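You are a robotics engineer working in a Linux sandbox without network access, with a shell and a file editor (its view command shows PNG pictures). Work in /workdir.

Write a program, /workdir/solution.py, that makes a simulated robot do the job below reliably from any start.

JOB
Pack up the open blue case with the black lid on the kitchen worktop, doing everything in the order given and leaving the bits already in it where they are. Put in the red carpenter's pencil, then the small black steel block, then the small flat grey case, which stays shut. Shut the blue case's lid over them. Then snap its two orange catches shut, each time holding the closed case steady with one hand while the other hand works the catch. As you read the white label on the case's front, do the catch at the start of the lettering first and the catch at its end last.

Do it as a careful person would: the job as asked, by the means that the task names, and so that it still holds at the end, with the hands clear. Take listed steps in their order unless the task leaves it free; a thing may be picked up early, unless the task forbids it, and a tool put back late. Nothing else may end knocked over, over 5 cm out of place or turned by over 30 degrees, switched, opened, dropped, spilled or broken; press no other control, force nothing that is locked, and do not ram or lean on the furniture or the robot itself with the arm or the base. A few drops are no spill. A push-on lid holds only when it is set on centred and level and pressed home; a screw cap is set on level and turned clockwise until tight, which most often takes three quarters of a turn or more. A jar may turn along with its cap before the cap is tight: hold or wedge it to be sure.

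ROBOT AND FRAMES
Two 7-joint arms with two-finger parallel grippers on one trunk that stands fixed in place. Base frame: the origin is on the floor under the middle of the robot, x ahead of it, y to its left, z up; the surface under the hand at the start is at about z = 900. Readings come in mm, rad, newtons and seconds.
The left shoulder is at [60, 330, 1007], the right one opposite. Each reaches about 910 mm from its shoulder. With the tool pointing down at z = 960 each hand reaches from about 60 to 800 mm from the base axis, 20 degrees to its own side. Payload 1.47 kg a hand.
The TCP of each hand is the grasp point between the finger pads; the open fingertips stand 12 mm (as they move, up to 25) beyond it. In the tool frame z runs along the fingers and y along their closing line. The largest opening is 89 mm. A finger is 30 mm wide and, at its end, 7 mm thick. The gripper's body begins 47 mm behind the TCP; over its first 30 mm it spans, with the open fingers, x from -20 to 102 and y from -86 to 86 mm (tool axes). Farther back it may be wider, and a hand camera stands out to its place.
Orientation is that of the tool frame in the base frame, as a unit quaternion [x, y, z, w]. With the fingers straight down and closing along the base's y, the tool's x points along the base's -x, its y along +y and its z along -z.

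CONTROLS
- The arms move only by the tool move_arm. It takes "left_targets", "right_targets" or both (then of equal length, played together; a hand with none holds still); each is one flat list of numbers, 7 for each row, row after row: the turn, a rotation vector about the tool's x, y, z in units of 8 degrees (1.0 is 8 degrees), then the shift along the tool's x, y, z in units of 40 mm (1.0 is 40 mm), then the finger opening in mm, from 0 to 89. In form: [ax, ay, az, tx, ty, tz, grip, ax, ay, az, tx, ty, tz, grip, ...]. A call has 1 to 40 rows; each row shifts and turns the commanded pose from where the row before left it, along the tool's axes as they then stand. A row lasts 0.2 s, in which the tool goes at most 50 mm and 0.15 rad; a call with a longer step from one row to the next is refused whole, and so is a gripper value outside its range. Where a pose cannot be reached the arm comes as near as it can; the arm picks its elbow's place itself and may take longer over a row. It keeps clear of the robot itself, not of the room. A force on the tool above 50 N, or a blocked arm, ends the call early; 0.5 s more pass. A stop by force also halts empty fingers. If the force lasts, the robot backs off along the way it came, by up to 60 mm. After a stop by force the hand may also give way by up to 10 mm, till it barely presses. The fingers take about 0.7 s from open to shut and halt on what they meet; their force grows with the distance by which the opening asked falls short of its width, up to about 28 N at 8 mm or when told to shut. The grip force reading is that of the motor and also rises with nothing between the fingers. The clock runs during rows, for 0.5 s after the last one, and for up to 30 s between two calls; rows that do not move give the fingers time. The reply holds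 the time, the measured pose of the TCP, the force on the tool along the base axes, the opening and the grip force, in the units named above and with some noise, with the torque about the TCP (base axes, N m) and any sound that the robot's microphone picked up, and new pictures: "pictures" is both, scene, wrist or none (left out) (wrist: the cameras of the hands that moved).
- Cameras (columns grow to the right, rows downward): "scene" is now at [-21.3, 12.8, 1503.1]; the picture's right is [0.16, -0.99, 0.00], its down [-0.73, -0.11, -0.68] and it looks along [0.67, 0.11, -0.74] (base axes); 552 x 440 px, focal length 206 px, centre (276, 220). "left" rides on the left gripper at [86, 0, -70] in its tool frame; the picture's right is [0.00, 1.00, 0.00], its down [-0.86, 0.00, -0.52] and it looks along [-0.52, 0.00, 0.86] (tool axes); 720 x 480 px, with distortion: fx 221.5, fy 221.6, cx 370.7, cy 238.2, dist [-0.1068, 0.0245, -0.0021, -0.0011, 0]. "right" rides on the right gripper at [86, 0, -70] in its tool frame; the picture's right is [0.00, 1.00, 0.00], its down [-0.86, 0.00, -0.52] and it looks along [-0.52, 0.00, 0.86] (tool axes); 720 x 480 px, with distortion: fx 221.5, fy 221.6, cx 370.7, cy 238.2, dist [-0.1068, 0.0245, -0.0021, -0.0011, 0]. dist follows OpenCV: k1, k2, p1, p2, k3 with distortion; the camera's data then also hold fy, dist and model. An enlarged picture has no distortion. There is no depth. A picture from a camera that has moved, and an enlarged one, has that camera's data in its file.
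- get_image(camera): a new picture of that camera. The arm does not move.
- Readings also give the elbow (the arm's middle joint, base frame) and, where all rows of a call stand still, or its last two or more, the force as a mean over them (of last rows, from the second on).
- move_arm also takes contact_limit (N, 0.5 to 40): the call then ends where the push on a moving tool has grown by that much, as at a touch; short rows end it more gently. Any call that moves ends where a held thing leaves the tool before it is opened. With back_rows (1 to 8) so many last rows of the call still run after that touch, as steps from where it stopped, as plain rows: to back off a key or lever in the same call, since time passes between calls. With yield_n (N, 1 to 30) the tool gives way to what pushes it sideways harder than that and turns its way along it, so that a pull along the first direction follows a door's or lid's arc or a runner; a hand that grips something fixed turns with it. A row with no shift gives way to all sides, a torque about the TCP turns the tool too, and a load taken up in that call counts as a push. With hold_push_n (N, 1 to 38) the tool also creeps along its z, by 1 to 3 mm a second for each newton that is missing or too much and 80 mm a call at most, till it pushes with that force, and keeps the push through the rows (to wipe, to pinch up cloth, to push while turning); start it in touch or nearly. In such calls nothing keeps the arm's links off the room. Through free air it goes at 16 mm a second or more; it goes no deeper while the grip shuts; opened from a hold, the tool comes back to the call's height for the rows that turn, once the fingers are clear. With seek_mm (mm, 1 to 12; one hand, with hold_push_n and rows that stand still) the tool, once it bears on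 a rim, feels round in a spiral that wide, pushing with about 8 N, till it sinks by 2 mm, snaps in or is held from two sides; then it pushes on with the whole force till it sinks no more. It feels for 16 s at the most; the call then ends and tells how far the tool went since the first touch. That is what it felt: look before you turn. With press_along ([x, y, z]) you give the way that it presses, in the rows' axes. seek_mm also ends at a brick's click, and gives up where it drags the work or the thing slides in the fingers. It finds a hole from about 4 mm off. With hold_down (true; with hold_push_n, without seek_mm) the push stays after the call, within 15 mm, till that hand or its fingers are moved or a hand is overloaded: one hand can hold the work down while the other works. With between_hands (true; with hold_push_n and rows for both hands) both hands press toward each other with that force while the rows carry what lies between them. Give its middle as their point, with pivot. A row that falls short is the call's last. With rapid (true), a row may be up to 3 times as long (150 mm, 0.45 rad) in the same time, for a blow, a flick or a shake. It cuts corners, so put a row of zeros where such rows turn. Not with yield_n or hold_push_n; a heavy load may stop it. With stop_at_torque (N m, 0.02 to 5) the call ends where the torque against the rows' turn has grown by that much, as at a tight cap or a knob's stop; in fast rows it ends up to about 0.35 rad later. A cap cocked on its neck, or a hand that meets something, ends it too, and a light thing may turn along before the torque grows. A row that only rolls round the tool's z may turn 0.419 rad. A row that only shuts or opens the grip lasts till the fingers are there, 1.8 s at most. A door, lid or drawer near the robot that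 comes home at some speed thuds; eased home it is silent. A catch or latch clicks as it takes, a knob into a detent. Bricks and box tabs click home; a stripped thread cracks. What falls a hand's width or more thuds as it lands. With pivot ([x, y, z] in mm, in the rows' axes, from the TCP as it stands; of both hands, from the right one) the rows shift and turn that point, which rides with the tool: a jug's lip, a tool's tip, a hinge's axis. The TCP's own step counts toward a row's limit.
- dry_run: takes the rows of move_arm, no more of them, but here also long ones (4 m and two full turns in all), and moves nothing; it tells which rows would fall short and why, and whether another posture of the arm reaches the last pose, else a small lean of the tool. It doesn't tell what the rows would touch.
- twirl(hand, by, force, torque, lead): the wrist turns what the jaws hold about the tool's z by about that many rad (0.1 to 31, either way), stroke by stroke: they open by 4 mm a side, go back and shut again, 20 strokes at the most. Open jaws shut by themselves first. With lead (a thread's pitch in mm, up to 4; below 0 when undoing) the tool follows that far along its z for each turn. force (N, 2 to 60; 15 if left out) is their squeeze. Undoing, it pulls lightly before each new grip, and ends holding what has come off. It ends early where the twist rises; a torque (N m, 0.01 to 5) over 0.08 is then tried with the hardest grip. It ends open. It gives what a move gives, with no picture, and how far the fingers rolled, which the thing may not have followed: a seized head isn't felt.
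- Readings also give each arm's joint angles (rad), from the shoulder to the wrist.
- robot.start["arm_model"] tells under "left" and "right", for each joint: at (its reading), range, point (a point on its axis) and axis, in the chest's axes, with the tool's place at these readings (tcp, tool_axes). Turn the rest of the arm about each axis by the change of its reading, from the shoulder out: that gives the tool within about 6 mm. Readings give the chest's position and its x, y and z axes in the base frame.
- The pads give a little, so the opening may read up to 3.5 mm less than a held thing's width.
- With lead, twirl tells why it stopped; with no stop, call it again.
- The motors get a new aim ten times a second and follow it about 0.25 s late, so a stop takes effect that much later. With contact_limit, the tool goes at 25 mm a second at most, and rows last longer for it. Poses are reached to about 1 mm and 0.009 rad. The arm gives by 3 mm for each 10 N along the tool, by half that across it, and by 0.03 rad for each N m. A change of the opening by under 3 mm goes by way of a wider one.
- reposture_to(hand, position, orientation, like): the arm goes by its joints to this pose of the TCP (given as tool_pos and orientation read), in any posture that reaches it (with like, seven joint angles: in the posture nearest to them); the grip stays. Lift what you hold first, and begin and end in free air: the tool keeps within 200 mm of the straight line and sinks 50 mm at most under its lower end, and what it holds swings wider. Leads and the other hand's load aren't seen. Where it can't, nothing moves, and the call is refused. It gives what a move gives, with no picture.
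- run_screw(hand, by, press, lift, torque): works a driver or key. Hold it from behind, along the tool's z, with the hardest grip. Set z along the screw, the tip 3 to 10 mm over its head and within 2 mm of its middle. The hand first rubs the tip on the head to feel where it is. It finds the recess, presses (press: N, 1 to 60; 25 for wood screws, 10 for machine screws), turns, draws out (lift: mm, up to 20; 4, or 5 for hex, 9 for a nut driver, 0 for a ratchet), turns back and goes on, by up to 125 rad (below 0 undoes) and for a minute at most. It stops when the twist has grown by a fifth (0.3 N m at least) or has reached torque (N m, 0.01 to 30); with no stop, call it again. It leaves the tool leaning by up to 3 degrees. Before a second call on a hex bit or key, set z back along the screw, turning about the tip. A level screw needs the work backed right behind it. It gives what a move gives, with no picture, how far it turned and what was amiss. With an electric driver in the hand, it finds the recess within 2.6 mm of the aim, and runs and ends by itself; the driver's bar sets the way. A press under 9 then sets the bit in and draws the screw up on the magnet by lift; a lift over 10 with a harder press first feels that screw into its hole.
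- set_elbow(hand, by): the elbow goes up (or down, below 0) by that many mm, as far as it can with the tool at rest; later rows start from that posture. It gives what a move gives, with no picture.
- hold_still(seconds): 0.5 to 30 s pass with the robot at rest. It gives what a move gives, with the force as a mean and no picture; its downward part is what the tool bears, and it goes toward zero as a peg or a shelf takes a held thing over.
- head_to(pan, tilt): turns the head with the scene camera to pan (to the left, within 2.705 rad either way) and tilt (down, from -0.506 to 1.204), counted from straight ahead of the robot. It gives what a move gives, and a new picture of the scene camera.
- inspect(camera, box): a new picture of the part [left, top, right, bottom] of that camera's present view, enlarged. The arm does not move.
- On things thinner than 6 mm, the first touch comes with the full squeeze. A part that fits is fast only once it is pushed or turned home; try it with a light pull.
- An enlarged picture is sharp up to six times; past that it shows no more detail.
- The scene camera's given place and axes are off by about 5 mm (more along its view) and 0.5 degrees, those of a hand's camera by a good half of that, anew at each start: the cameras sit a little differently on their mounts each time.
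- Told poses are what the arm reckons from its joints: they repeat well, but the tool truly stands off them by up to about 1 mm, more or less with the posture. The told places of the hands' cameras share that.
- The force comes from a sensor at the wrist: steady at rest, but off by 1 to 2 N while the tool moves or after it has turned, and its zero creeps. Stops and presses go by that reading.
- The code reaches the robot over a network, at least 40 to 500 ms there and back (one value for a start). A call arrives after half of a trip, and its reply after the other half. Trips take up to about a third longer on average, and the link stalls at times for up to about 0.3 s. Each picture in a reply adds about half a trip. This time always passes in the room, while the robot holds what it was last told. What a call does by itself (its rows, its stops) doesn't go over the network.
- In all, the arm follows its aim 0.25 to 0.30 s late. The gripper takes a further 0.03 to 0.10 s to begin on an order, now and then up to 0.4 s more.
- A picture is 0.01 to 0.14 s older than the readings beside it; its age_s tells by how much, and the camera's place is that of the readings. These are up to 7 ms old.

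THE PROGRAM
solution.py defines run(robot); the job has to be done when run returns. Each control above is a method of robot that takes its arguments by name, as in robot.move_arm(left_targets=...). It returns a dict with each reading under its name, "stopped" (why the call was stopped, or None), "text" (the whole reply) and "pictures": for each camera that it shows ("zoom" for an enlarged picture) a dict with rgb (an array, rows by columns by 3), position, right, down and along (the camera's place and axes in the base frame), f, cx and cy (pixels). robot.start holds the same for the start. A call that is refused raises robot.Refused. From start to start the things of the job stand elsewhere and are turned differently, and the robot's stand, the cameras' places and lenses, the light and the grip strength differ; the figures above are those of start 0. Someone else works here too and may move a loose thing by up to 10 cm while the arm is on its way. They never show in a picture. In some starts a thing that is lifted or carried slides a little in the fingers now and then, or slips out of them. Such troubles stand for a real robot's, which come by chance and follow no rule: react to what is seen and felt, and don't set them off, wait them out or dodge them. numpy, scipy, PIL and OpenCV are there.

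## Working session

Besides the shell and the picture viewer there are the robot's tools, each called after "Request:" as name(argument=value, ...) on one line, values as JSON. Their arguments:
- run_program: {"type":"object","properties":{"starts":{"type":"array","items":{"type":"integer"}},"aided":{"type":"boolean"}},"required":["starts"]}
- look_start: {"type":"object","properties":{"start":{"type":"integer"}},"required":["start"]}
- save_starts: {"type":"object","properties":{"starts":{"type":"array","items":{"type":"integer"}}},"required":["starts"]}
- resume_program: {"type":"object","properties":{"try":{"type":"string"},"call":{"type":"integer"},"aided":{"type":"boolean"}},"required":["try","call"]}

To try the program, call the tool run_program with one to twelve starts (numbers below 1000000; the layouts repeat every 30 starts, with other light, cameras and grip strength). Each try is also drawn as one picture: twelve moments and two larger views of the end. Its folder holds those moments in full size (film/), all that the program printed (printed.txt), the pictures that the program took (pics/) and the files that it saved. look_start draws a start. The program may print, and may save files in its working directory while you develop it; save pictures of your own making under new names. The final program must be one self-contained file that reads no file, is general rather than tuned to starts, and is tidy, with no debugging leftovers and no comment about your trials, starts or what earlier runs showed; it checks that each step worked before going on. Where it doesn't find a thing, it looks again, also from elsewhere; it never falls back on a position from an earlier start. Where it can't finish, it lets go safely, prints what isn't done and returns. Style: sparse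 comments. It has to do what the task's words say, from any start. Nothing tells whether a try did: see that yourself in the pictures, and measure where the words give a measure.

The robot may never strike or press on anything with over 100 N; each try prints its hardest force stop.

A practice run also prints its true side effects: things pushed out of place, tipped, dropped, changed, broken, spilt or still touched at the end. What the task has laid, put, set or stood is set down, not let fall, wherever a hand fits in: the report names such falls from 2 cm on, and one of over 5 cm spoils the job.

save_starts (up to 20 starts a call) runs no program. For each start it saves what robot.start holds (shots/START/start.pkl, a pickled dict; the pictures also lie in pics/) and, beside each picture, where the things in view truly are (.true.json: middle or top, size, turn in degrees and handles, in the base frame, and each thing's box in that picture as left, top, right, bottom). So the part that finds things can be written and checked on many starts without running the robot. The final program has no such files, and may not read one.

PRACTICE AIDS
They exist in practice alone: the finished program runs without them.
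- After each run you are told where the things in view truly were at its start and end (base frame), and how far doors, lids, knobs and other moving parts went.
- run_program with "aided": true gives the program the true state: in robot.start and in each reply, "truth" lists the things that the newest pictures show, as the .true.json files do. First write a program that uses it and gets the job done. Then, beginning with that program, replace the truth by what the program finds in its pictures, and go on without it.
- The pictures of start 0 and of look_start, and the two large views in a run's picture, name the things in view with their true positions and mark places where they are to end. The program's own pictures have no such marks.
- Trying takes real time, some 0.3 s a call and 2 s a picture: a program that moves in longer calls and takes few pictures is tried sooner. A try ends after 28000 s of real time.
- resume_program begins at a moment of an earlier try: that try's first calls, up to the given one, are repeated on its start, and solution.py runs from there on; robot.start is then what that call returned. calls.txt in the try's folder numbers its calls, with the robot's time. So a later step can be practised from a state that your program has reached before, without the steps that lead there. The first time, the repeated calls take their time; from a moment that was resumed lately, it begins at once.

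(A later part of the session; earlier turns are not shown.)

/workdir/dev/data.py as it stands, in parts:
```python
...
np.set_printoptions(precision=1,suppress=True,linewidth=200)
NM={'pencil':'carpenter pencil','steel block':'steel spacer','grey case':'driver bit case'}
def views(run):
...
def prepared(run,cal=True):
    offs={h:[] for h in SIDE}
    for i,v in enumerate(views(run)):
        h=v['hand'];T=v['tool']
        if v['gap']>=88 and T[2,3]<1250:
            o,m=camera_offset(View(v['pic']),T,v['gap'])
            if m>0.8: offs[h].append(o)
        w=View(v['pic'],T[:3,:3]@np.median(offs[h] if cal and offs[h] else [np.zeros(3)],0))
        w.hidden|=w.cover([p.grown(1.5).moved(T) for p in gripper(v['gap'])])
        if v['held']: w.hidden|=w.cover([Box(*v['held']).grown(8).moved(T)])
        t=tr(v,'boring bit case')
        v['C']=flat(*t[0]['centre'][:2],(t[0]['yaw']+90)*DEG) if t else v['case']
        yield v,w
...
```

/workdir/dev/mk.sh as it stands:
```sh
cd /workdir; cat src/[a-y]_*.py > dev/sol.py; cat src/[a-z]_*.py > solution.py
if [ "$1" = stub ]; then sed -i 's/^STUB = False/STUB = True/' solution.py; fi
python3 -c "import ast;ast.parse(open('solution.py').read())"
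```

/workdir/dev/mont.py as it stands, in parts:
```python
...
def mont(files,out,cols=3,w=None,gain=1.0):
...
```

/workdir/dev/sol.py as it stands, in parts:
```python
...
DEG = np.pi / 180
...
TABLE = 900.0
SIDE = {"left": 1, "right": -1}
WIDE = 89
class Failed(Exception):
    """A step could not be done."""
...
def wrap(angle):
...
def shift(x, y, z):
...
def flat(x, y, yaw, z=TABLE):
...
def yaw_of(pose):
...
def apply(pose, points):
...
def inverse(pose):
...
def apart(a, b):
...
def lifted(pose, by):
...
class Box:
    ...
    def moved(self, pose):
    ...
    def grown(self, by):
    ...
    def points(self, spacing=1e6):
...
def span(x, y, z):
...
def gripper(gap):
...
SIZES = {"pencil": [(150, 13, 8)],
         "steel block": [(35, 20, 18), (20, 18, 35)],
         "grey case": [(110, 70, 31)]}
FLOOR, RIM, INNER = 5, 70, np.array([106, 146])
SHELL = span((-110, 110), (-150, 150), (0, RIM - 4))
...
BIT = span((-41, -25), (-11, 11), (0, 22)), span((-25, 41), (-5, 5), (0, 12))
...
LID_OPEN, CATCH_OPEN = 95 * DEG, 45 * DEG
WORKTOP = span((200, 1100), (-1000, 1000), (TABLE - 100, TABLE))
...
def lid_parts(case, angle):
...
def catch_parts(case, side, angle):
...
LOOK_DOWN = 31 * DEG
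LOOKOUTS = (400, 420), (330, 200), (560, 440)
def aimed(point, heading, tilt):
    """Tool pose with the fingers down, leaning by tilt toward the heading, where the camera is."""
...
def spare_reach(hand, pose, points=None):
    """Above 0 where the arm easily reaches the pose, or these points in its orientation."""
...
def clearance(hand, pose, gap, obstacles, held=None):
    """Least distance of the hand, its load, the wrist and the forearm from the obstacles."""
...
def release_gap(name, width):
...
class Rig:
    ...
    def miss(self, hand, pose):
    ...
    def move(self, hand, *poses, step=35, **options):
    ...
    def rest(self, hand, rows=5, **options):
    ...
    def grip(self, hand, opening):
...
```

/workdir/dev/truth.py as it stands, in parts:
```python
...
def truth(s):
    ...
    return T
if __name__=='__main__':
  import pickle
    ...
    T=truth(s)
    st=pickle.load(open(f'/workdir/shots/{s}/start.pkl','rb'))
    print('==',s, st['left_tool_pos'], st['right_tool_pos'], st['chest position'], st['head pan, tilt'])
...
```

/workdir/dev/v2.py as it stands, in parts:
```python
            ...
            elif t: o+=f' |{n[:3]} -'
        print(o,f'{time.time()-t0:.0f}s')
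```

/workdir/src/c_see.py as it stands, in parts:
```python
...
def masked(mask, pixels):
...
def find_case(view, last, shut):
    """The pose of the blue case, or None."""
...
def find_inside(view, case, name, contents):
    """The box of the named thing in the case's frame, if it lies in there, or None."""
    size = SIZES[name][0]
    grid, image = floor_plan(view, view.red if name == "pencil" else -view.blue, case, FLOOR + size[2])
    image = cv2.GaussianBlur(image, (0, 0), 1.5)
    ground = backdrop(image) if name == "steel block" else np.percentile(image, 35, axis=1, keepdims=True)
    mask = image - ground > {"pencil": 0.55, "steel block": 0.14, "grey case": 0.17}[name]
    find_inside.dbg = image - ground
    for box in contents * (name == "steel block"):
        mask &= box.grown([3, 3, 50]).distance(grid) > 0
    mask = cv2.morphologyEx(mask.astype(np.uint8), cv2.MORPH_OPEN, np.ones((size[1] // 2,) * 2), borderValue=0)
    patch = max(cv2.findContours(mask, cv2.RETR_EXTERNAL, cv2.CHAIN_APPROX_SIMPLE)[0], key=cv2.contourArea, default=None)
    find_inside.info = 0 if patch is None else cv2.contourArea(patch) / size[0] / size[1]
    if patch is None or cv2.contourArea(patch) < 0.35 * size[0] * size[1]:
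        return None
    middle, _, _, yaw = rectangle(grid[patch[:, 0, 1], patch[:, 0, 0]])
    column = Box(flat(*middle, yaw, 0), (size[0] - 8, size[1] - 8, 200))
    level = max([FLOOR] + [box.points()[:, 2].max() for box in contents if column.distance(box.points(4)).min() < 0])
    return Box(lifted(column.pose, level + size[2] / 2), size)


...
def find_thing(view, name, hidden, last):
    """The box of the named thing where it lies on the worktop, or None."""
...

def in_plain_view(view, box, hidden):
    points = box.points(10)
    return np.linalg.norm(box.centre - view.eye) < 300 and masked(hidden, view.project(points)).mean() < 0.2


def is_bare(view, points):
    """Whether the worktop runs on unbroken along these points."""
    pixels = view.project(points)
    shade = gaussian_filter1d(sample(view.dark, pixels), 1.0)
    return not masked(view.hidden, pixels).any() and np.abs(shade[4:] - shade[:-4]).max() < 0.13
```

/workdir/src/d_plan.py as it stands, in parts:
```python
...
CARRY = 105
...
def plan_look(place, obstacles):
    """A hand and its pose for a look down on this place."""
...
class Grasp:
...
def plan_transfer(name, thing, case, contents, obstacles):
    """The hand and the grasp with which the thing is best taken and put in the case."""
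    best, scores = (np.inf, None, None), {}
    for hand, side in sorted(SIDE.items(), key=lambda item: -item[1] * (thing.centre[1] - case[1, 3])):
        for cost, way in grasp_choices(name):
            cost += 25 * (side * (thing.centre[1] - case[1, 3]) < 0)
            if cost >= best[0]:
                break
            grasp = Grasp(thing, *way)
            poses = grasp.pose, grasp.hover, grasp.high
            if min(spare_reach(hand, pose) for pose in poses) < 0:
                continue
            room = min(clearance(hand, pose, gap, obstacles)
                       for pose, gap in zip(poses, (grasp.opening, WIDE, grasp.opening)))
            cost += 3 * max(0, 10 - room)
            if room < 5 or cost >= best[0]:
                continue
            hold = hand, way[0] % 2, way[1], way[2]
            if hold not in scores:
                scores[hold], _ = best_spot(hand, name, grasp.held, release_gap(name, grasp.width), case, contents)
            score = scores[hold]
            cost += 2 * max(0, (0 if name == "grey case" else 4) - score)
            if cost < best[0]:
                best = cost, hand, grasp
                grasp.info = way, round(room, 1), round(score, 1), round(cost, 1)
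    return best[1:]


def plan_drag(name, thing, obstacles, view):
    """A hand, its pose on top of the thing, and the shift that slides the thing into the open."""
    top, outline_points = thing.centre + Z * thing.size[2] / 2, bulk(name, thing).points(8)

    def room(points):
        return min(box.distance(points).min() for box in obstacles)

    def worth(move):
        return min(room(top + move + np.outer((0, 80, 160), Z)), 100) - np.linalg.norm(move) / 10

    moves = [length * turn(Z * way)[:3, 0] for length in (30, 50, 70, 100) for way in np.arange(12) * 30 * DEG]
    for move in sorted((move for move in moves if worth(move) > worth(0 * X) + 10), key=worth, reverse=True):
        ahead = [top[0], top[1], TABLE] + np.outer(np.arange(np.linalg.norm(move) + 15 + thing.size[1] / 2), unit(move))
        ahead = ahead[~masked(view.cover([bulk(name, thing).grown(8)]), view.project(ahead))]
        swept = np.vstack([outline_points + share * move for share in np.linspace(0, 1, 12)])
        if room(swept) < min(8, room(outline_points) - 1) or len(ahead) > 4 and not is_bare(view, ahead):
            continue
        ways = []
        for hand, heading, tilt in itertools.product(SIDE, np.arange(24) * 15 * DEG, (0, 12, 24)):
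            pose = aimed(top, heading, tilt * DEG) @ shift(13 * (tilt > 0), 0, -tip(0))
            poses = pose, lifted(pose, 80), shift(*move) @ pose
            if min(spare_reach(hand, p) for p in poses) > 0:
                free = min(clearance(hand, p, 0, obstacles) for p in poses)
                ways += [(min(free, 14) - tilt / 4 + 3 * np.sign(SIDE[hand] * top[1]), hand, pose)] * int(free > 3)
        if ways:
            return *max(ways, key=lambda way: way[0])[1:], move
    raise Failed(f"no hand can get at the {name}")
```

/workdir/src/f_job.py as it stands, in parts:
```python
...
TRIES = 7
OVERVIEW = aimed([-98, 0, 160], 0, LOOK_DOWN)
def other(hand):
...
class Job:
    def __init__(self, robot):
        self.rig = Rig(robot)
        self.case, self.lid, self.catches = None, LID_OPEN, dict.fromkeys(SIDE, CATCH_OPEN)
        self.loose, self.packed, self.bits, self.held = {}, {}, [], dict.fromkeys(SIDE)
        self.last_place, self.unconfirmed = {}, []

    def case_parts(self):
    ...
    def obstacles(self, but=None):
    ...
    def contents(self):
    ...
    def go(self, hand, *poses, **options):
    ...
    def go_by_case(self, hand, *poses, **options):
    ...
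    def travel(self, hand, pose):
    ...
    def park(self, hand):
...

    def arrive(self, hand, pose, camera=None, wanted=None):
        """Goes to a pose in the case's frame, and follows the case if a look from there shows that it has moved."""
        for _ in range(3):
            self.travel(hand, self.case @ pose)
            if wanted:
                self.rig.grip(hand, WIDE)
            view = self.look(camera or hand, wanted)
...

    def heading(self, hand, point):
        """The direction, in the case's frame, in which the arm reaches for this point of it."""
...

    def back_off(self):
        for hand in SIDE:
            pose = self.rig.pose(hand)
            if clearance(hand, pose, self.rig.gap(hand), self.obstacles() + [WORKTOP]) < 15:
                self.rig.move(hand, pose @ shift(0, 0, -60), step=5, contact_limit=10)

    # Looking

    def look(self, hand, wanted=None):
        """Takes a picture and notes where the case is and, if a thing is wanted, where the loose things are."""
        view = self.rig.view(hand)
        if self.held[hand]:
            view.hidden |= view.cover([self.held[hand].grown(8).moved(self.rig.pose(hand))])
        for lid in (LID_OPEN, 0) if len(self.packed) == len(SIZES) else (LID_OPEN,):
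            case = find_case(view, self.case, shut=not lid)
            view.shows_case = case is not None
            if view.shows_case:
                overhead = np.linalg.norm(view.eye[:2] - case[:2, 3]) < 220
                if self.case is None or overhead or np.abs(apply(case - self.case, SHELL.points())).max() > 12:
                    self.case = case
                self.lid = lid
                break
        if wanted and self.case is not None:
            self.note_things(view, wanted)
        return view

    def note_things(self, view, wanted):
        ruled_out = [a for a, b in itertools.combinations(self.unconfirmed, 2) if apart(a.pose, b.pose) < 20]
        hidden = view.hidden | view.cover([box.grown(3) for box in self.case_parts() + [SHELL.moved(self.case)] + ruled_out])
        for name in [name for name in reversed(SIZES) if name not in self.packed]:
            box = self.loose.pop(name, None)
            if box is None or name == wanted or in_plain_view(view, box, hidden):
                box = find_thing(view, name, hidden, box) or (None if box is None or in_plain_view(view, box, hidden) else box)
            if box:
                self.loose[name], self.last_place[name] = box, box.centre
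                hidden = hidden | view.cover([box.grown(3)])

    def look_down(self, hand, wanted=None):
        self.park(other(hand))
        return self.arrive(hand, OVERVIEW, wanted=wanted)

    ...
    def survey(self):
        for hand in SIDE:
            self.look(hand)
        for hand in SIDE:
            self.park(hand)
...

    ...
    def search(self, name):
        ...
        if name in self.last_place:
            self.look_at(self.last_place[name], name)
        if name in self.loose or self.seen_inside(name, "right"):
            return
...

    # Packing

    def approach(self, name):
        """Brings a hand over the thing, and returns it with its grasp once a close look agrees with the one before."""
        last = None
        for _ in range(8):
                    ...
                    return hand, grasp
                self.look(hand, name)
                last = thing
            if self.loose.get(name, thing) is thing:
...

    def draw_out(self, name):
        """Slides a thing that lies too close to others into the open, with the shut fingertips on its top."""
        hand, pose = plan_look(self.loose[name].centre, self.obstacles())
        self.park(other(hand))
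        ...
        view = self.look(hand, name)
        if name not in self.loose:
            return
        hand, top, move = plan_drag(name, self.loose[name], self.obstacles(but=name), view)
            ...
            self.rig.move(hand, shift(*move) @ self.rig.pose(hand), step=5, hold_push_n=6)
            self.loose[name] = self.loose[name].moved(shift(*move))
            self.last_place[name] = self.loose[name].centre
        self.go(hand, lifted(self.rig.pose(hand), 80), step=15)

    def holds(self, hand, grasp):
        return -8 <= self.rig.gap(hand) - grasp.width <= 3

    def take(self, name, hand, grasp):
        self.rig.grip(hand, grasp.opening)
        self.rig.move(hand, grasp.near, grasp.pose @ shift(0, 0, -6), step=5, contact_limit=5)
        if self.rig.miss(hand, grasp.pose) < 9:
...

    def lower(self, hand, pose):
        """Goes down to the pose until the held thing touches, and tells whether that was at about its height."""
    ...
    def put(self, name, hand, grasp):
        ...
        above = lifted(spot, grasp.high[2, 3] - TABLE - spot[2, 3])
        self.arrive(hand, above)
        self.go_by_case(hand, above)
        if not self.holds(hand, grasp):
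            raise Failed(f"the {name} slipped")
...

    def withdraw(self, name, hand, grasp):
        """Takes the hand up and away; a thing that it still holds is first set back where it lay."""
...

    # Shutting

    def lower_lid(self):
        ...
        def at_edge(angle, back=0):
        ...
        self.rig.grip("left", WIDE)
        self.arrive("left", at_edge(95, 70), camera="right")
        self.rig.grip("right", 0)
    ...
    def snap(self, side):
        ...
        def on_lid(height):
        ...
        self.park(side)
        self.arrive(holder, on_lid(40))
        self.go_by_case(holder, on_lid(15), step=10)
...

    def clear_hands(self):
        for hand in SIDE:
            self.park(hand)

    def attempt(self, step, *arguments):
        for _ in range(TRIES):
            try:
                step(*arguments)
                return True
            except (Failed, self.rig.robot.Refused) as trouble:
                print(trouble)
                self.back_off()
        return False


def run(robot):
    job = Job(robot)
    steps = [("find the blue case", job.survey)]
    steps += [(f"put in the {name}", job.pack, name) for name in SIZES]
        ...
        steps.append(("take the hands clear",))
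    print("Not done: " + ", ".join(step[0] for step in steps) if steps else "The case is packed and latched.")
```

```bash
cd /workdir && python3 - <<'E'
p='src/f_job.py';s=open(p).read()
def cut(a,b,new):
    global s
    i=s.index(a);j=s.index(b,i)
    s=s[:i]+new+s[j:]
s=s.replace("self.last_place, self.unconfirmed = {}, []","self.last_place, self.unconfirmed, self.transfer = {}, [], None")
cut('    def arrive(','    def heading(','''    def arrive(self, hand, pose, camera):
        """Goes to a pose in the case's frame, and follows the case if the camera then shows that it has moved."""
        for _ in range(3):
            self.travel(hand, self.case @ pose)
            view = self.look(camera)
            if not view.shows_case:
                self.travel(camera, self.case @ shift(-50, 50 * SIDE[camera], 70) @ OVERVIEW)
                self.look(camera)
            elif self.rig.miss(hand, self.case @ pose) < 10:
                return view
        raise Failed("the blue case was not seen")

''')
cut('    def back_off(','    # Packing','''    def back_off(self):
        self.withdraw()
        for hand in SIDE:
            pose = self.rig.pose(hand)
            if clearance(hand, pose, self.rig.gap(hand), self.obstacles() + [WORKTOP]) < 15:
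                self.rig.move(hand, pose @ shift(0, 0, -60), step=5, contact_limit=10)

    # Looking

    def note_case(self, view):
        for lid in (LID_OPEN, 0) if len(self.packed) == len(SIZES) else (LID_OPEN,):
            case = find_case(view, self.case, shut=not lid)
            if case is not None:
                overhead = np.linalg.norm(view.eye[:2] - case[:2, 3]) < 220
                if self.case is None or overhead or np.abs(apply(case - self.case, SHELL.points())).max() > 12:
                    self.case = case
                self.lid = lid
                return True
        return False

    def note_things(self, view):
        ruled_out = [a for a, b in itertools.combinations(self.unconfirmed, 2) if apart(a.pose, b.pose) < 20]
        hidden = view.hidden | view.cover([box.grown(3) for box in [SHELL.moved(self.case), *self.case_parts(), *ruled_out]])
        for name in [name for name in reversed(SIZES) if name not in self.packed]:
            box = last = self.loose.pop(name, None)
            if not last or np.linalg.norm(last.centre - view.eye) < 350:
                box = find_thing(view, name, hidden, last)
                if last and not box and masked(hidden, view.project(last.points(10))).mean() > 0.2:
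                    box = last
            if box:
                self.loose[name], self.last_place[name] = box, box.centre
                hidden = hidden | view.cover([box.grown(3)])

    def look(self, hand):
        view = self.rig.view(hand)
        if self.held[hand]:
            view.hidden |= view.cover([self.held[hand].grown(8).moved(self.rig.pose(hand))])
        view.shows_case = self.note_case(view)
        if self.case is not None and not self.held[hand]:
            self.note_things(view)
        return view

    def look_down(self, hand):
        self.park(other(hand))
        self.travel(hand, self.case @ OVERVIEW)
        self.rig.grip(hand, WIDE)
        return self.arrive(hand, OVERVIEW, hand)

    def look_at(self, place):
        hand, pose = plan_look(place, self.obstacles())
        self.park(other(hand))
        self.travel(hand, pose)
        self.rig.grip(hand, WIDE)
        return self.look(hand)

    def survey(self):
        for hand in SIDE:
            self.note_case(self.rig.view(hand))
        for hand in SIDE:
            self.park(hand)
            self.look(hand)
        for hand in SIDE:
            if self.case is None:
                self.travel(hand, aimed([330, 120 * SIDE[hand], TABLE + 280], 0, LOOK_DOWN))
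                self.look(hand)
                self.park(hand)
        if self.case is None:
            raise Failed("the blue case was not found")
        self.bits = find_bits(self.look_down("left"), self.case)

    def seen_inside(self, name, hand):
        box = find_inside(self.look_down(hand), self.case, name, self.contents())
        if box:
            self.packed[name] = box
            self.loose.pop(name, None)
        return bool(box)

    def search(self, name):
        """Looks from one place after another until the thing is seen, on the worktop or in the case."""
        if name in self.last_place:
            self.look_at(self.last_place[name])
        if name in self.loose or self.seen_inside(name, "right"):
            return
        for place in LOOKOUTS:
            if name not in self.loose:
                self.look_at(place)
        if name not in self.loose:
            self.unconfirmed = []
            raise Failed(f"the {name} was not found")

''')
s=s.replace('''                self.look_at(self.last_place[name], name)
                last = None''','''                last = None''').replace('''                self.look(hand, name)
                last = thing''','''                self.look(hand)
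                last = thing''')
cut('        hand, pose = plan_look(self.loose[name].centre','        if name not in self.loose:\n            return','        view = self.look_at(self.last_place[name])\n')
s=s.replace('''            self.loose[name] = self.loose[name].moved(shift(*move))
            self.last_place[name] = self.loose[name].centre
        self.go(hand, lifted(self.rig.pose(hand), 80), step=15)
''','''        self.go(hand, lifted(self.rig.pose(hand), 80), step=15)
        self.look_at(self.last_place[name] + move)
''')
s=s.replace('''        self.arrive(hand, above)
        self.go_by_case(hand, above)
''','''        self.arrive(hand, above, hand)
        self.travel(hand, self.case @ above)
''')
cut('    def withdraw(','    # Shutting','''    def withdraw(self):
        """Ends a transfer with the hand raised; a thing that it still holds is first set back where it lay."""
        if not self.transfer:
            return
        name, hand, grasp = self.transfer

        def rise():
            pose = self.rig.pose(hand)
            self.go(hand, lifted(pose, max(0, grasp.high[2, 3] - pose[2, 3])), step=18)

        if self.held[hand]:
            self.rig.rest(hand)
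        if self.rig.opening[hand] == 0 and self.rig.gap(hand) > 3:
            if self.held[hand]:
                rise()
                self.travel(hand, grasp.high)
                self.lower(hand, grasp.pose)
            self.rig.grip(hand, release_gap(name, self.rig.gap(hand) + 2))
        self.held[hand], self.transfer, self.last_place[name] = None, None, self.rig.pose(hand)[:3, 3]
        self.go(hand, self.rig.pose(hand) @ shift(0, 0, -25), step=8)
        rise()

    def pack(self, name):
        if name not in self.loose:
            self.search(name)
        if name in self.packed:
            return
        hand, grasp = self.approach(name)
        self.transfer = name, hand, grasp
        del self.loose[name]
        self.take(name, hand, grasp)
        self.put(name, hand, grasp)
        self.withdraw()
        if not self.seen_inside(name, hand):
            raise Failed(f"the {name} was not seen in the case")

''')
s=s.replace('at_edge(95, 70), camera="right")','at_edge(95, 70), "right")').replace("self.arrive(holder, on_lid(40))","self.arrive(holder, on_lid(40), holder)")
cut('    def clear_hands(','\n\ndef run(','''    def clear_hands(self):
        self.back_off()
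        for hand in SIDE:
            self.park(hand)

    def attempt(self, step, *arguments):
        for retry in range(TRIES):
            try:
                if retry:
                    self.back_off()
                step(*arguments)
                return True
            except (Failed, self.rig.robot.Refused) as trouble:
                print(trouble)
        return False
''')
open(p,'w').write(s)
p='src/c_see.py';s=open(p).read()
cut('def in_plain_view','def is_bare','')
open(p,'w').write(s)
E
cat > src/z_dev.py <<'E'


# ---- development hooks ----
import pickle, time, traceback, builtins
np.set_printoptions(precision=1, suppress=True, linewidth=200)
NM = {'pencil': 'carpenter pencil', 'steel block': 'steel spacer', 'grey case': 'driver bit case'}
_run, _view, _plan, _drag, _look, _inside, _route, _catch, _bits = run, Rig.view, plan_transfer, plan_drag, Job.look, find_inside, route, catch_angle, find_bits
G = {"n": 0, "calls": 0}


def log(*a):
    with open("log.txt", "a") as f:
        builtins.print(G["calls"], *a, file=f)


def print(*a):
    builtins.print(G["calls"], *[str(x)[:150] for x in a])
    log("PRINT", *a)


def where():
    return [f.name for f in traceback.extract_stack() if f.name in dir(Job)]


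class Spy:
    def __init__(self, robot):
        self.r, self.start, self.Refused = robot, robot.start, robot.Refused

    def __getattr__(self, name):
        def call(**kw):
            rep = getattr(self.r, name)(**kw)
            G["calls"] += 1
            G["rep"] = rep
            if name == "move_arm":
                h = "left" if "left_targets" in kw else "right"
                heard = [l for l in rep["text"].splitlines() if l.startswith("heard")]
                log("move", ".".join(w for w in where() if w not in ("attempt", "go", "go_by_case", "pack")), h, rep["time_s"], len(kw[h + "_targets"]) // 7, rep[h + "_tool_pos"], "F", rep[h + "_contact_force"], "gap", rep[h + "_finger_gap"], *heard, "STOP " + rep["stopped"] if rep["stopped"] else "", "| q", rep[h + "_joint angles"], "el", rep[h + "_elbow"])
            return rep
        return call


def view(self, hand):
    v = _view(self, hand)
    rep, job = G["rep"], G["job"]
    G["truth"] = rep.get("truth")
    pic = dict(rep["pictures"][hand]); pic.pop("rgb")
    G.setdefault("log", []).append(dict(call=G["calls"], hand=hand, pic=pic, tool=self.pose(hand), gap=self.gap(hand), truth=G["truth"], where=where(),
        offsets=list(self.offsets[hand]), packed={n: (b.pose, b.size) for n, b in job.packed.items()}, loose={n: (b.pose, b.size) for n, b in job.loose.items()},
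        case=job.case, lid=job.lid, catches=dict(job.catches), other=(self.pose(other(hand)), self.gap(other(hand))),
        held=job.held[hand] and (job.held[hand].pose, job.held[hand].size)))
    pickle.dump(G["log"], open("views.pkl", "wb"))
    return v


def _t(name):
    return [t for t in G["truth"] or [] if t["name"] == name and "centre" in t]


def _err(C, T):
    return np.r_[(inverse(T) @ C)[:2, 3], wrap(2 * (yaw_of(C) - yaw_of(T))) / 2 / DEG]


def look(self, hand):
    before, t0 = dict(self.loose), time.process_time()
    find_case.info = 0, 0
    v = _look(self, hand)
    out = [f"case {v.shows_case} m{find_case.info[0]:.2f} s{find_case.info[1]:.2f} lid {self.lid / DEG:.0f}"]
    for t in _t("boring bit case") * (self.case is not None):
        out.append(_err(self.case, flat(*t["centre"][:2], (t["yaw"] + 90) * DEG)))
    for n in NM:
        b = self.loose.get(n)
        if b is not before.get(n):
            t = _t(NM[n])
            out += ["|", n[:3], "lost" if b is None else _err(b.pose, flat(*t[0]["centre"][:2], t[0]["yaw"] * DEG) @ shift(-10 * (n == "pencil"), -3 * (n == "grey case"), 0)) if t else f"at{b.centre}"]
    log("look", ".".join(w for w in where() if w not in ("attempt", "pack", "look")), hand, *out, f"{time.process_time() - t0:.1f}s")
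    return v


def plan_transfer(name, thing, *a):
    hand, grasp = _plan(name, thing, *a)
    log("plan", name, thing.centre, round(yaw_of(thing.pose) / DEG), hand, *(grasp.info if grasp else ()))
    return hand, grasp


def plan_drag(*a):
    r = _drag(*a)
    log("drag", r[0], r[1][:3, 3], r[1][:3, 2] * 100, r[2])
    return r


def find_inside(view, case, name, contents):
    b = _inside(view, case, name, contents)
    log("inside", name, round(find_inside.info, 2), b and b.centre)
    return b


def route(*a):
    t0 = time.process_time()
    r = _route(*a)
    if len(r) > 1:
        log("route", a[0], a[1][:3, 3], *[p[:3, 3] for p in r], f"{time.process_time() - t0:.1f}s")
    return r


def catch_angle(*a):
    r = _catch(*a)
    log("catch", a[2], round(r / DEG), [t.get("now") for t in _t(a[2] + " case catch")])
    return r


def find_bits(*a):
    r = _bits(*a)
    log("bits", *[(*b.centre[:2].round().astype(int).tolist(), round(yaw_of(b.pose) / DEG)) for b in r[::2]])
    return r


Rig.view, Job.look = view, look


def run(robot):
    init = Job.__init__

    def keep(self, r):
        G["job"] = self
        init(self, r)
    Job.__init__ = keep
    t = time.time()
    try:
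        _run(Spy(robot))
    except Exception:
        builtins.print(traceback.format_exc()[-600:])
    Job.__init__ = init
    log("time", G["rep"]["time_s"], "real", round(time.time() - t), "cpu", round(time.process_time()))
E
sh dev/mk.sh; python3 -m pyflakes dev/sol.py 2>&1 | head
cat > dev/sim.py <<'E'
"""Kinematic walk-through of the job with true positions: tests planning and routes only."""
import sys,time,pickle,traceback
import sol
from sol import *
from truth import truth
np.set_printoptions(precision=0,suppress=True,linewidth=200)
NM={'pencil':'carpenter pencil','steel block':'steel spacer','grey case':'driver bit case'}
class V:
    shows_case=True
    def cover(s,b): return np.ones((5,5),bool)
    def project(s,p): return np.ones((len(p),2))
class R:
    class Refused(Exception): pass
class FakeRig(Rig):
    def __init__(s,st):
        r=R(); r.start=st; Rig.__init__(s,r); s.P={h:Rig.pose(s,h) for h in SIDE}; s.now={'stopped':None}; s.w=0; s.minc=(999,); s.minr=(999,); s.minh=(999,)
    def pose(s,h): return s.P[h]
    def gap(s,h): return int(max(s.opening[h],s.w if s.job.transfer and s.job.transfer[1]==h else 0))
    def play(s,h,steps,**o):
        w='.'.join(f.name for f in traceback.extract_stack() if f.name in dir(Job) and f.name not in('attempt','go','pack'))
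        stop=o.get('contact_limit')==3 and 'take' not in w
        if stop: steps=steps[:-6 if 'put' in w else -3]
        for st in steps:
            s.P[h]=s.P[h]@st
            if 'travel' in w:
                s.minc=min(s.minc,(round(clearance(h,s.P[h],s.gap(h),s.job.obstacles(),s.job.held[h])),w))
            s.minr=min(s.minr,(round(float(spare_reach(h,s.P[h]))),w))
            oh=other(h); s.minh=min(s.minh,(round(clearance(h,s.P[h],s.gap(h),[b.moved(s.P[oh]) for b in gripper(s.gap(oh))+[span((-50,50),(-50,50),(-300,-160)),span((70,115),(-15,15),(-110,-60))]])),w))
        s.now={'stopped':stop}; return not stop
    def view(s,h): return V()
def sim(s,things=None,dc=None):
    Tr=truth(s);t=Tr['boring bit case'];C=flat(*t['centre'][:2],(t['yaw']+90)*DEG)
    if dc is not None: C=C@dc
    th={n:Box(flat(*Tr[k]['centre'][:2],Tr[k]['yaw']*DEG,900+SIZES[n][0][2]/2)@shift(-10*(n=='pencil'),-3*(n=='grey case'),0),np.add(SIZES[n][0],[0,6*(n=='grey case'),0])) for n,k in NM.items()}
    if things: th=things(th,C)
    st=pickle.load(open(f'/workdir/shots/{s}/start.pkl','rb'))
    class J(Job):
        def __init__(j,r):
            r.start=st; Job.__init__(j,r); j.rig=FakeRig(st); j.rig.job=j; j.case=C; j.loose=th; sim.job=j
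        def note_case(j,v): return True
        def look(j,h):
            j.loose={n:b.moved(np.eye(4)) for n,b in j.loose.items()}; j.last_place={n:b.centre for n,b in j.loose.items()}; return V()
        def take(j,n,h,g): j.rig.w=g.width; print(n[:3],h[0],*g.info,end='; '); Job.take(j,n,h,g)
        def put(j,n,h,g): Job.put(j,n,h,g); j.box=g.held.moved(inverse(C)@j.rig.pose(h))
    def drag(n,*a):
        r=plan_drag(n,*a); print('DRAG',n,r[0],r[2],end='; '); sim.job.loose[n]=sim.job.loose[n].moved(shift(*r[2])); return r
    def rt(*a):
        t0=time.time(); r=route(*a)
        if time.time()-t0>2: print(f'route{len(r)} {time.time()-t0:.0f}s',end='; ')
        return r
    ca=iter([1,0,1,0])
    sol.Job=J; sol.plan_drag=drag; sol.route=rt; sol.catch_angle=lambda *a:next(ca)*.78
    sol.find_inside=lambda *a:sim.job.box
    sol.find_bits=lambda *a:[p.moved(flat(u,v,np.pi/2,FLOOR)) for u in(-55,0,55) for v in(-60,60) for p in BIT]
    sol.print=lambda *a:print('' if 'is packed' in str(a[0]) else '!!'+str(a[0]),end=' ')
    t0=time.time(); print(s,end=' '); run(R()); r=sim.job.rig
    print('clr',*r.minc,'reach',*r.minr,'hands',*r.minh,f'{time.time()-t0:.0f}s',flush=True)
if __name__=='__main__':
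    for s in map(int,sys.argv[1:]) if sys.argv[1:] else range(30): sim(s)
E
cd dev; OMP_NUM_THREADS=1 python3 sim.py 15 16 28 23 22 10 9 2
```

```text
python3.13: No module named pyflakes
15 route3 5s; pen l (0, -14, 32, 20, 1) 11.3 2.7 13.3; ste r (1, 0, 0, 22, 2) 12.9 6.5 3.0; gre r (0, 0, 0, 19, 12) 50.9 3.7 0.0;  clr 11 put.put.arrive.travel reach -17 shut_lid.lower_lid.go_by_case hands 71 survey.park.travel 15s
16 DRAG pencil left [ 0. 70.  0.]; pen l (0, 0, 0, 20, 1) 36.3 4.4 0.0; ste r (1, 0, 0, 22, 2) 10.4 5.1 3.0; gre r (0, 0, 16, 19, 12) 16.7 2.3 4.0;  clr -55 clear_hands.park.travel reach -5 survey.park.travel hands 57 snap.go_by_case 7s
28 !!no hand can get at the pencil !!no hand can get at the pencil !!no hand can get at the pencil !!no hand can get at the pencil !!no hand can get at the pencil !!no hand can get at the pencil !!no hand can get at the pencil !!Not done: put in the pencil, put in the steel block, put in the grey case, shut the lid, snap the left catch, snap the right catch clr 45 approach.draw_out.look_at.travel reach -6 survey.park.travel hands 89 survey.park.travel 8s
23 pen l (0, 0, 0, 20, 1) 68.5 4.4 0.0; ste r (0, 0, 24, 22, 2) 18.8 2.8 8.5; gre r (0, 0, 0, 19, 12) 74.2 0.3 0.0;  clr 18 put.put.arrive.travel reach -7 survey.park.travel hands 68 snap.go_by_case 5s
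22 pen l (0, 0, 0, 20, 1) 36.6 4.4 0.0; ste r (1, 0, 8, 22, 2) 51.4 3.0 7.0; gre r (0, 0, 24, 19, 12) 30.5 3.4 6.0;  clr -55 clear_hands.park.travel reach -22 snap.go_by_case hands 50 snap.go_by_case 9s
10 pen l (2, 0, 32, 20, 1) 71.0 2.8 10.4; ste r (3, 0, 0, 22, 2) 64.2 5.4 3.0; gre r (0, 0, 0, 19, 12) 34.0 3.7 0.0;  clr -55 clear_hands.park.travel reach -40 clear_hands.back_off hands 53 snap.go_by_case 8s
9 pen l (0, 0, 32, 20, 1) 79.8 2.8 10.4; ste r (3, 0, 0, 22, 2) 41.7 5.6 3.0; gre r (0, 0, 8, 19, 12) 21.1 2.3 2.0;  clr -31 clear_hands.park.travel reach -28 clear_hands.back_off hands 56 snap.go_by_case 11s
2 pen l (0, -28, 0, 20, 1) 13.5 4.6 5.6; ste r (0, 0, 0, 22, 2) 38.4 3.0 1.9; gre r (0, 0, 16, 19, 12) 16.0 0.3 4.0;  clr -33 clear_hands.park.travel reach -4 survey.park.travel hands 63 snap.go_by_case 7s
```

```bash
cd /workdir && sed -i 's/self.rig.gap(hand), self.obstacles() + \[WORKTOP\]) < 15/self.rig.gap(hand), self.case_parts() + [WORKTOP]) < 15/' src/f_job.py && sh dev/mk.sh && cd dev && python3 - <<'E'
from sol import *
from truth import truth
from mont import mont
NM={'pencil':'carpenter pencil','steel block':'steel spacer','grey case':'driver bit case'}
ims=[]
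for s in range(30):
    Tr=truth(s);t=Tr['boring bit case'];C=flat(*t['centre'][:2],(t['yaw']+90)*DEG)
    im=np.full((190,330,3),255,np.uint8)
    px=lambda P:np.c_[(600-P[:,1])/3.6,(900-P[:,0])/3.6].round().astype(np.int32)
    def dr(b,c): cv2.fillConvexPoly(im,cv2.convexHull(px(b.points())),c)
    dr(SHELL.moved(C),(0,0,200))
    for b in lid_parts(C,LID_OPEN): dr(b,(0,0,0))
    for sd in SIDE:
        for b in catch_parts(C,sd,.78): dr(b,(255,140,0))
    for (n,k),c in zip(NM.items(),[(255,0,0),(0,0,0),(128,128,128)]):
        dr(Box(flat(*Tr[k]['centre'][:2],Tr[k]['yaw']*DEG),np.add(SIZES[n][0],[20*(n=='pencil'),0,0])),c)
    cv2.putText(im,str(s),(3,14),0,.5,(0,0,0)); im[-1]=0; im[:,-1]=0; im[::4,166]=0
    ims.append(im)
mont(ims,'m.png',5)
E
```

```text
(no output)
```

View /workdir/dev/m.png

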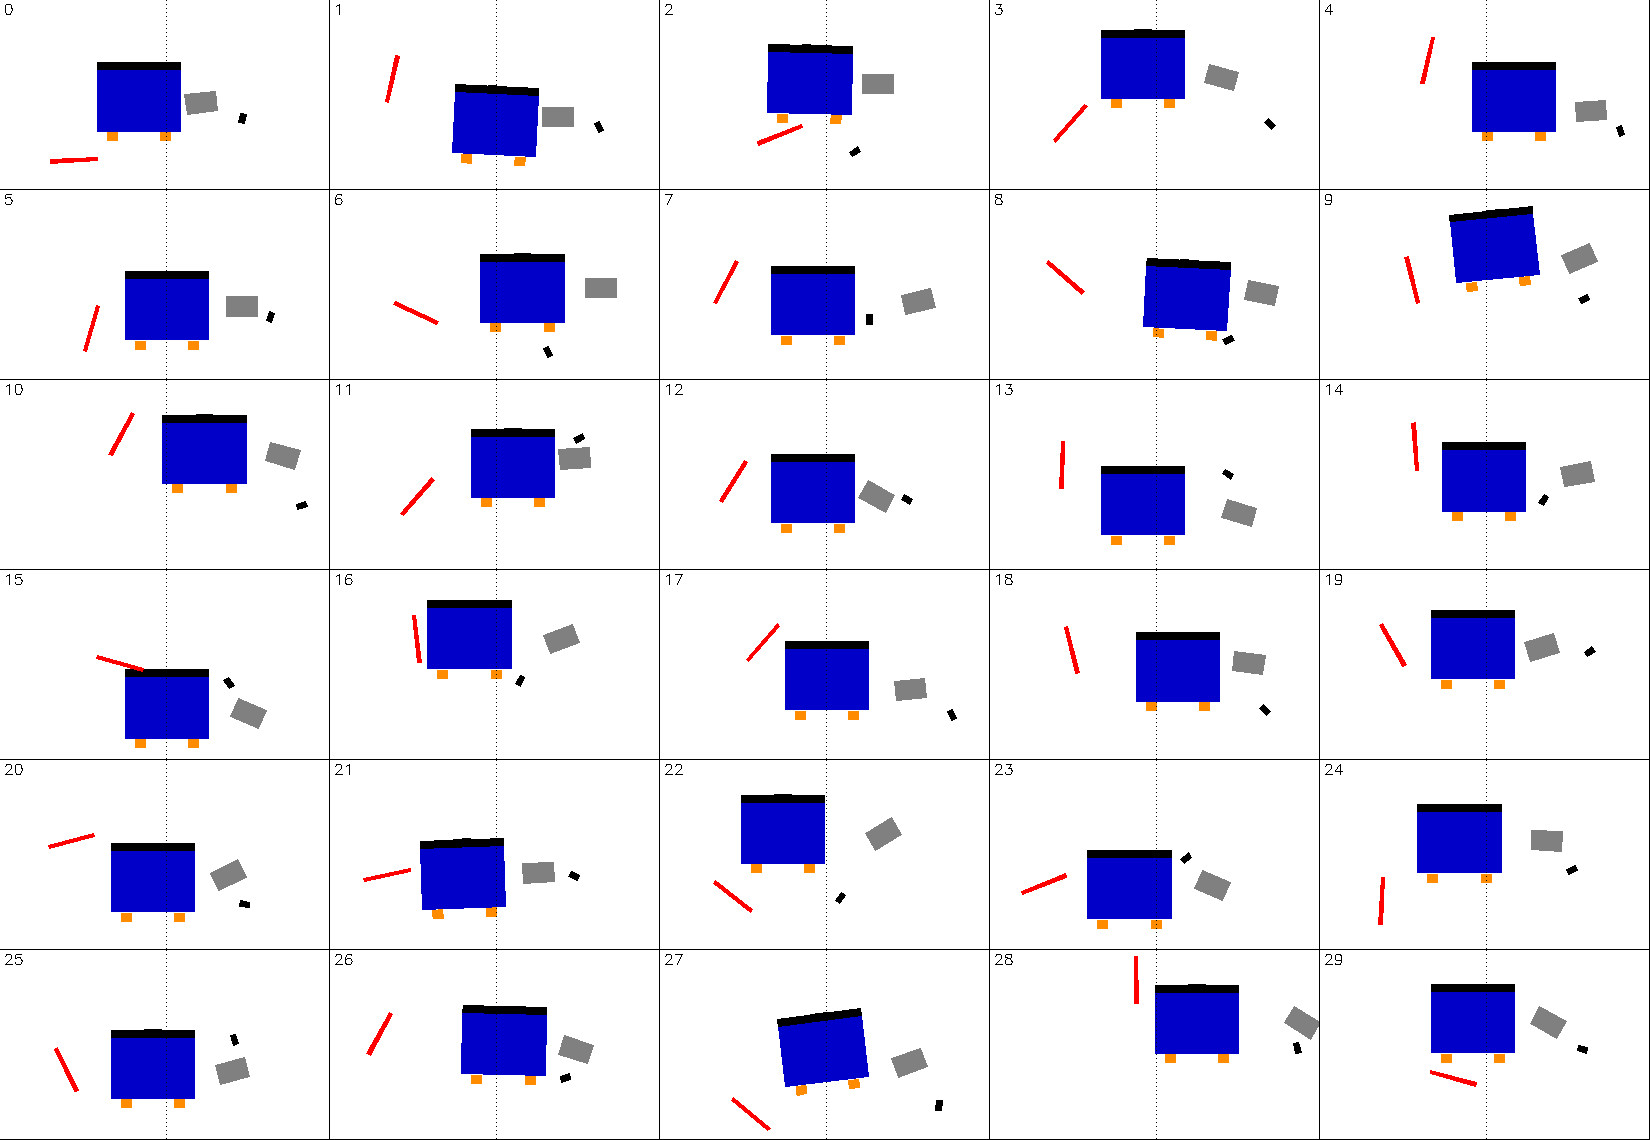

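```bash
cd /workdir && python3 - <<'E'
p='src/d_plan.py';s=open(p).read()
s=s.replace('''            room = min(clearance(hand, pose, gap, obstacles)
                       for pose, gap in zip(poses, (grasp.opening, WIDE, grasp.opening)))
''','''            room = min(clearance(hand, pose, grasp.opening, obstacles) for pose in poses)
''')
s=s.replace('''        return min(room(top + move + np.outer((0, 80, 160), Z)), 100) - np.linalg.norm(move) / 10
''','''        reach = max(spare_reach(hand, aimed(top + move + CARRY * Z, 0, 0)) for hand in SIDE)
        return min(room(top + move + np.outer((0, 80, 160), Z)), 100) + min(reach, 0) / 2 - np.linalg.norm(move) / 10
''').replace("np.arange(24) * 15 * DEG, (0, 12, 24)):","np.arange(24) * 15 * DEG, (0, 12, 24, 36)):")
open(p,'w').write(s)
p='src/f_job.py';s=open(p).read()
s=s.replace('''                self.park(other(hand))
                self.travel(hand, grasp.hover)
''','''                self.park(other(hand))
                self.rig.grip(hand, min(grasp.opening, self.rig.opening[hand]))
                self.travel(hand, grasp.hover)
                self.rig.grip(hand, grasp.opening)
''').replace('''    def take(self, name, hand, grasp):
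        self.rig.grip(hand, grasp.opening)
''','''    def take(self, name, hand, grasp):
''')
open(p,'w').write(s)
E
sh dev/mk.sh; cd dev; export OMP_NUM_THREADS=1; (python3 sim.py $(seq 0 14) > /tmp/a.txt & python3 sim.py $(seq 15 29) > /tmp/b.txt; wait); cat /tmp/a.txt /tmp/b.txt | sed -E 's/\([^)]*\)//g; s/\.travel//g; s/\.go_by_case//g'
```

```text
0 pen l  71.5 4.4 0.0; ste r  57.3 5.4 3.0; gre r  28.2 3.7 0.0;  clr 26 approach reach -5 survey.park hands 61 snap 7s
1 pen l  37.1 4.4 0.0; ste r  59.8 6.9 3.0; gre r  46.0 3.7 0.0;  clr 28 approach reach -1 survey.park hands 62 survey.park 6s
2 pen l  13.5 4.6 5.6; ste r  38.4 3.0 1.9; gre r  16.0 0.3 4.0;  clr 6 clear_hands.park reach -4 survey.park hands 63 snap 6s
3 pen l  56.0 4.4 0.0; ste r  70.0 5.1 3.0; gre r  29.5 2.3 2.0;  clr 4 clear_hands.park reach -2 survey.park hands 65 snap 9s
4 pen l  37.1 4.4 0.0; ste r  24.7 7.0 3.0; gre r  35.3 3.7 0.0;  clr 27 put.put.arrive reach -7 survey.park hands 62 snap 6s
5 pen l  48.7 4.4 0.0; ste r  28.6 7.0 3.0; gre r  52.9 3.7 0.0;  clr 25 approach reach -2 survey.park hands 86 snap 6s
6 pen l  65.5 4.4 0.0; ste r  9.8 6.5 3.7; gre r  34.0 3.7 0.0;  clr 31 approach reach -5 survey.park hands 63 snap 7s
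7 pen l  37.1 4.4 0.0; ste r  18.6 6.9 3.0; gre r  44.2 3.7 0.0;  clr 31 shut_lid.look_down reach -1 survey.park hands 74 snap 6s
8 pen l  37.1 4.4 0.0; ste r  12.3 6.5 7.0; gre r  34.6 3.7 0.0;  clr 14 approach reach -20 shut_lid.lower_lid hands 67 snap 7s
9 pen l  79.8 2.8 10.4; ste r  41.7 5.6 3.0; gre r  21.1 2.3 2.0;  clr 10 clear_hands.park reach -2 survey.park hands 56 snap 11s
10 pen l  71.0 2.8 10.4; ste r  64.2 5.4 3.0; gre r  34.0 3.7 0.0;  clr 5 clear_hands.park reach -10 snap hands 53 snap 10s
11 pen l  58.6 4.4 0.0; ste r  8.2 6.9 13.4; gre r  34.0 3.7 0.0;  clr 11 clear_hands.park reach -3 survey.park hands 67 snap 9s
12 pen l  37.1 4.4 0.0; ste r  16.8 2.8 8.5; gre r  21.2 0.3 0.0;  clr 28 approach reach -3 survey.park hands 67 survey.park 8s
13 pen l  37.1 4.4 0.0; ste r  36.6 6.5 3.0; gre r  89.7 3.7 0.0;  clr 31 shut_lid.look_down reach 0 survey.park hands 70 survey.park 8s
14 pen l  25.5 4.4 0.0; ste r  11.4 5.2 3.0; gre r  34.0 3.7 0.0;  clr 26 approach reach -1 survey.park hands 78 snap 7s
15 route3 3s; pen l  11.3 2.7 13.3; ste r  12.9 6.5 3.0; gre r  50.9 3.7 0.0;  clr 11 put.put.arrive reach -17 shut_lid.lower_lid hands 71 survey.park 13s
16 DRAG pencil left [ 0. 70.  0.]; pen l  36.3 4.4 0.0; ste r  10.4 5.1 3.0; gre r  16.7 2.3 4.0;  clr 5 clear_hands.park reach -5 survey.park hands 57 snap 10s
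17 pen l  23.4 4.4 0.0; ste r  67.0 6.5 3.0; gre r  53.7 3.7 0.0;  clr 23 approach reach -3 survey.park hands 72 survey.park 8s
18 pen l  37.1 4.4 0.0; ste r  74.8 7.0 3.0; gre r  34.0 3.7 0.0;  clr 28 put.put.arrive reach -5 survey.park hands 66 snap 6s
19 pen l  37.1 4.4 0.0; ste r  36.6 5.4 3.0; gre r  21.2 3.7 0.0;  clr 4 clear_hands.park reach -1 survey.park hands 67 snap 8s
20 pen l  25.5 4.4 0.0; ste r  45.9 7.0 3.0; gre r  50.0 3.7 0.0;  clr 28 put.put.arrive reach -1 survey.park hands 76 snap 5s
21 pen l  49.7 4.4 0.0; ste r  31.3 5.4 3.0; gre r  45.6 3.7 0.0;  clr 28 approach reach -8 survey.park hands 64 snap 6s
22 pen l  36.6 4.4 0.0; ste r  51.4 3.0 7.0; gre r  30.5 3.4 6.0;  clr 5 clear_hands.park reach -22 snap hands 50 snap 10s
23 pen l  68.5 4.4 0.0; ste r  18.8 2.8 8.5; gre r  74.2 0.3 0.0;  clr 18 put.put.arrive reach -7 survey.park hands 68 snap 7s
24 pen l  112.3 4.4 0.0; ste r  42.7 5.1 3.0; gre r  22.2 2.3 2.0;  clr 5 clear_hands.park reach -3 survey.park hands 59 snap 8s
25 pen l  55.5 4.4 0.0; ste r  24.3 6.5 3.0; gre r  40.9 3.7 0.0;  clr 29 approach reach -2 survey.park hands 66 survey.park 7s
26 pen l  37.1 4.4 0.0; ste r  13.9 6.9 3.0; gre r  23.6 3.7 0.0;  clr 18 clear_hands.park reach -2 survey.park hands 76 snap 6s
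27 pen l  93.2 4.4 0.0; ste r  88.5 7.0 3.0; gre r  43.0 3.7 0.0;  clr 26 approach reach -1 shut_lid.lower_lid hands 68 snap 8s
28 DRAG pencil left [-87.  50.   0.]; pen l  46.4 2.8 10.4; ste r  9.5 6.5 4.4; gre r  34.0 3.7 0.0;  clr 5 clear_hands.park reach -15 snap hands 52 snap 9s
29 pen l  11.9 4.5 2.8; route2 5s; ste r  36.6 6.9 3.0; gre r  34.0 3.7 0.0;  clr 5 clear_hands.park reach 0 survey.park hands 66 snap 11s
```

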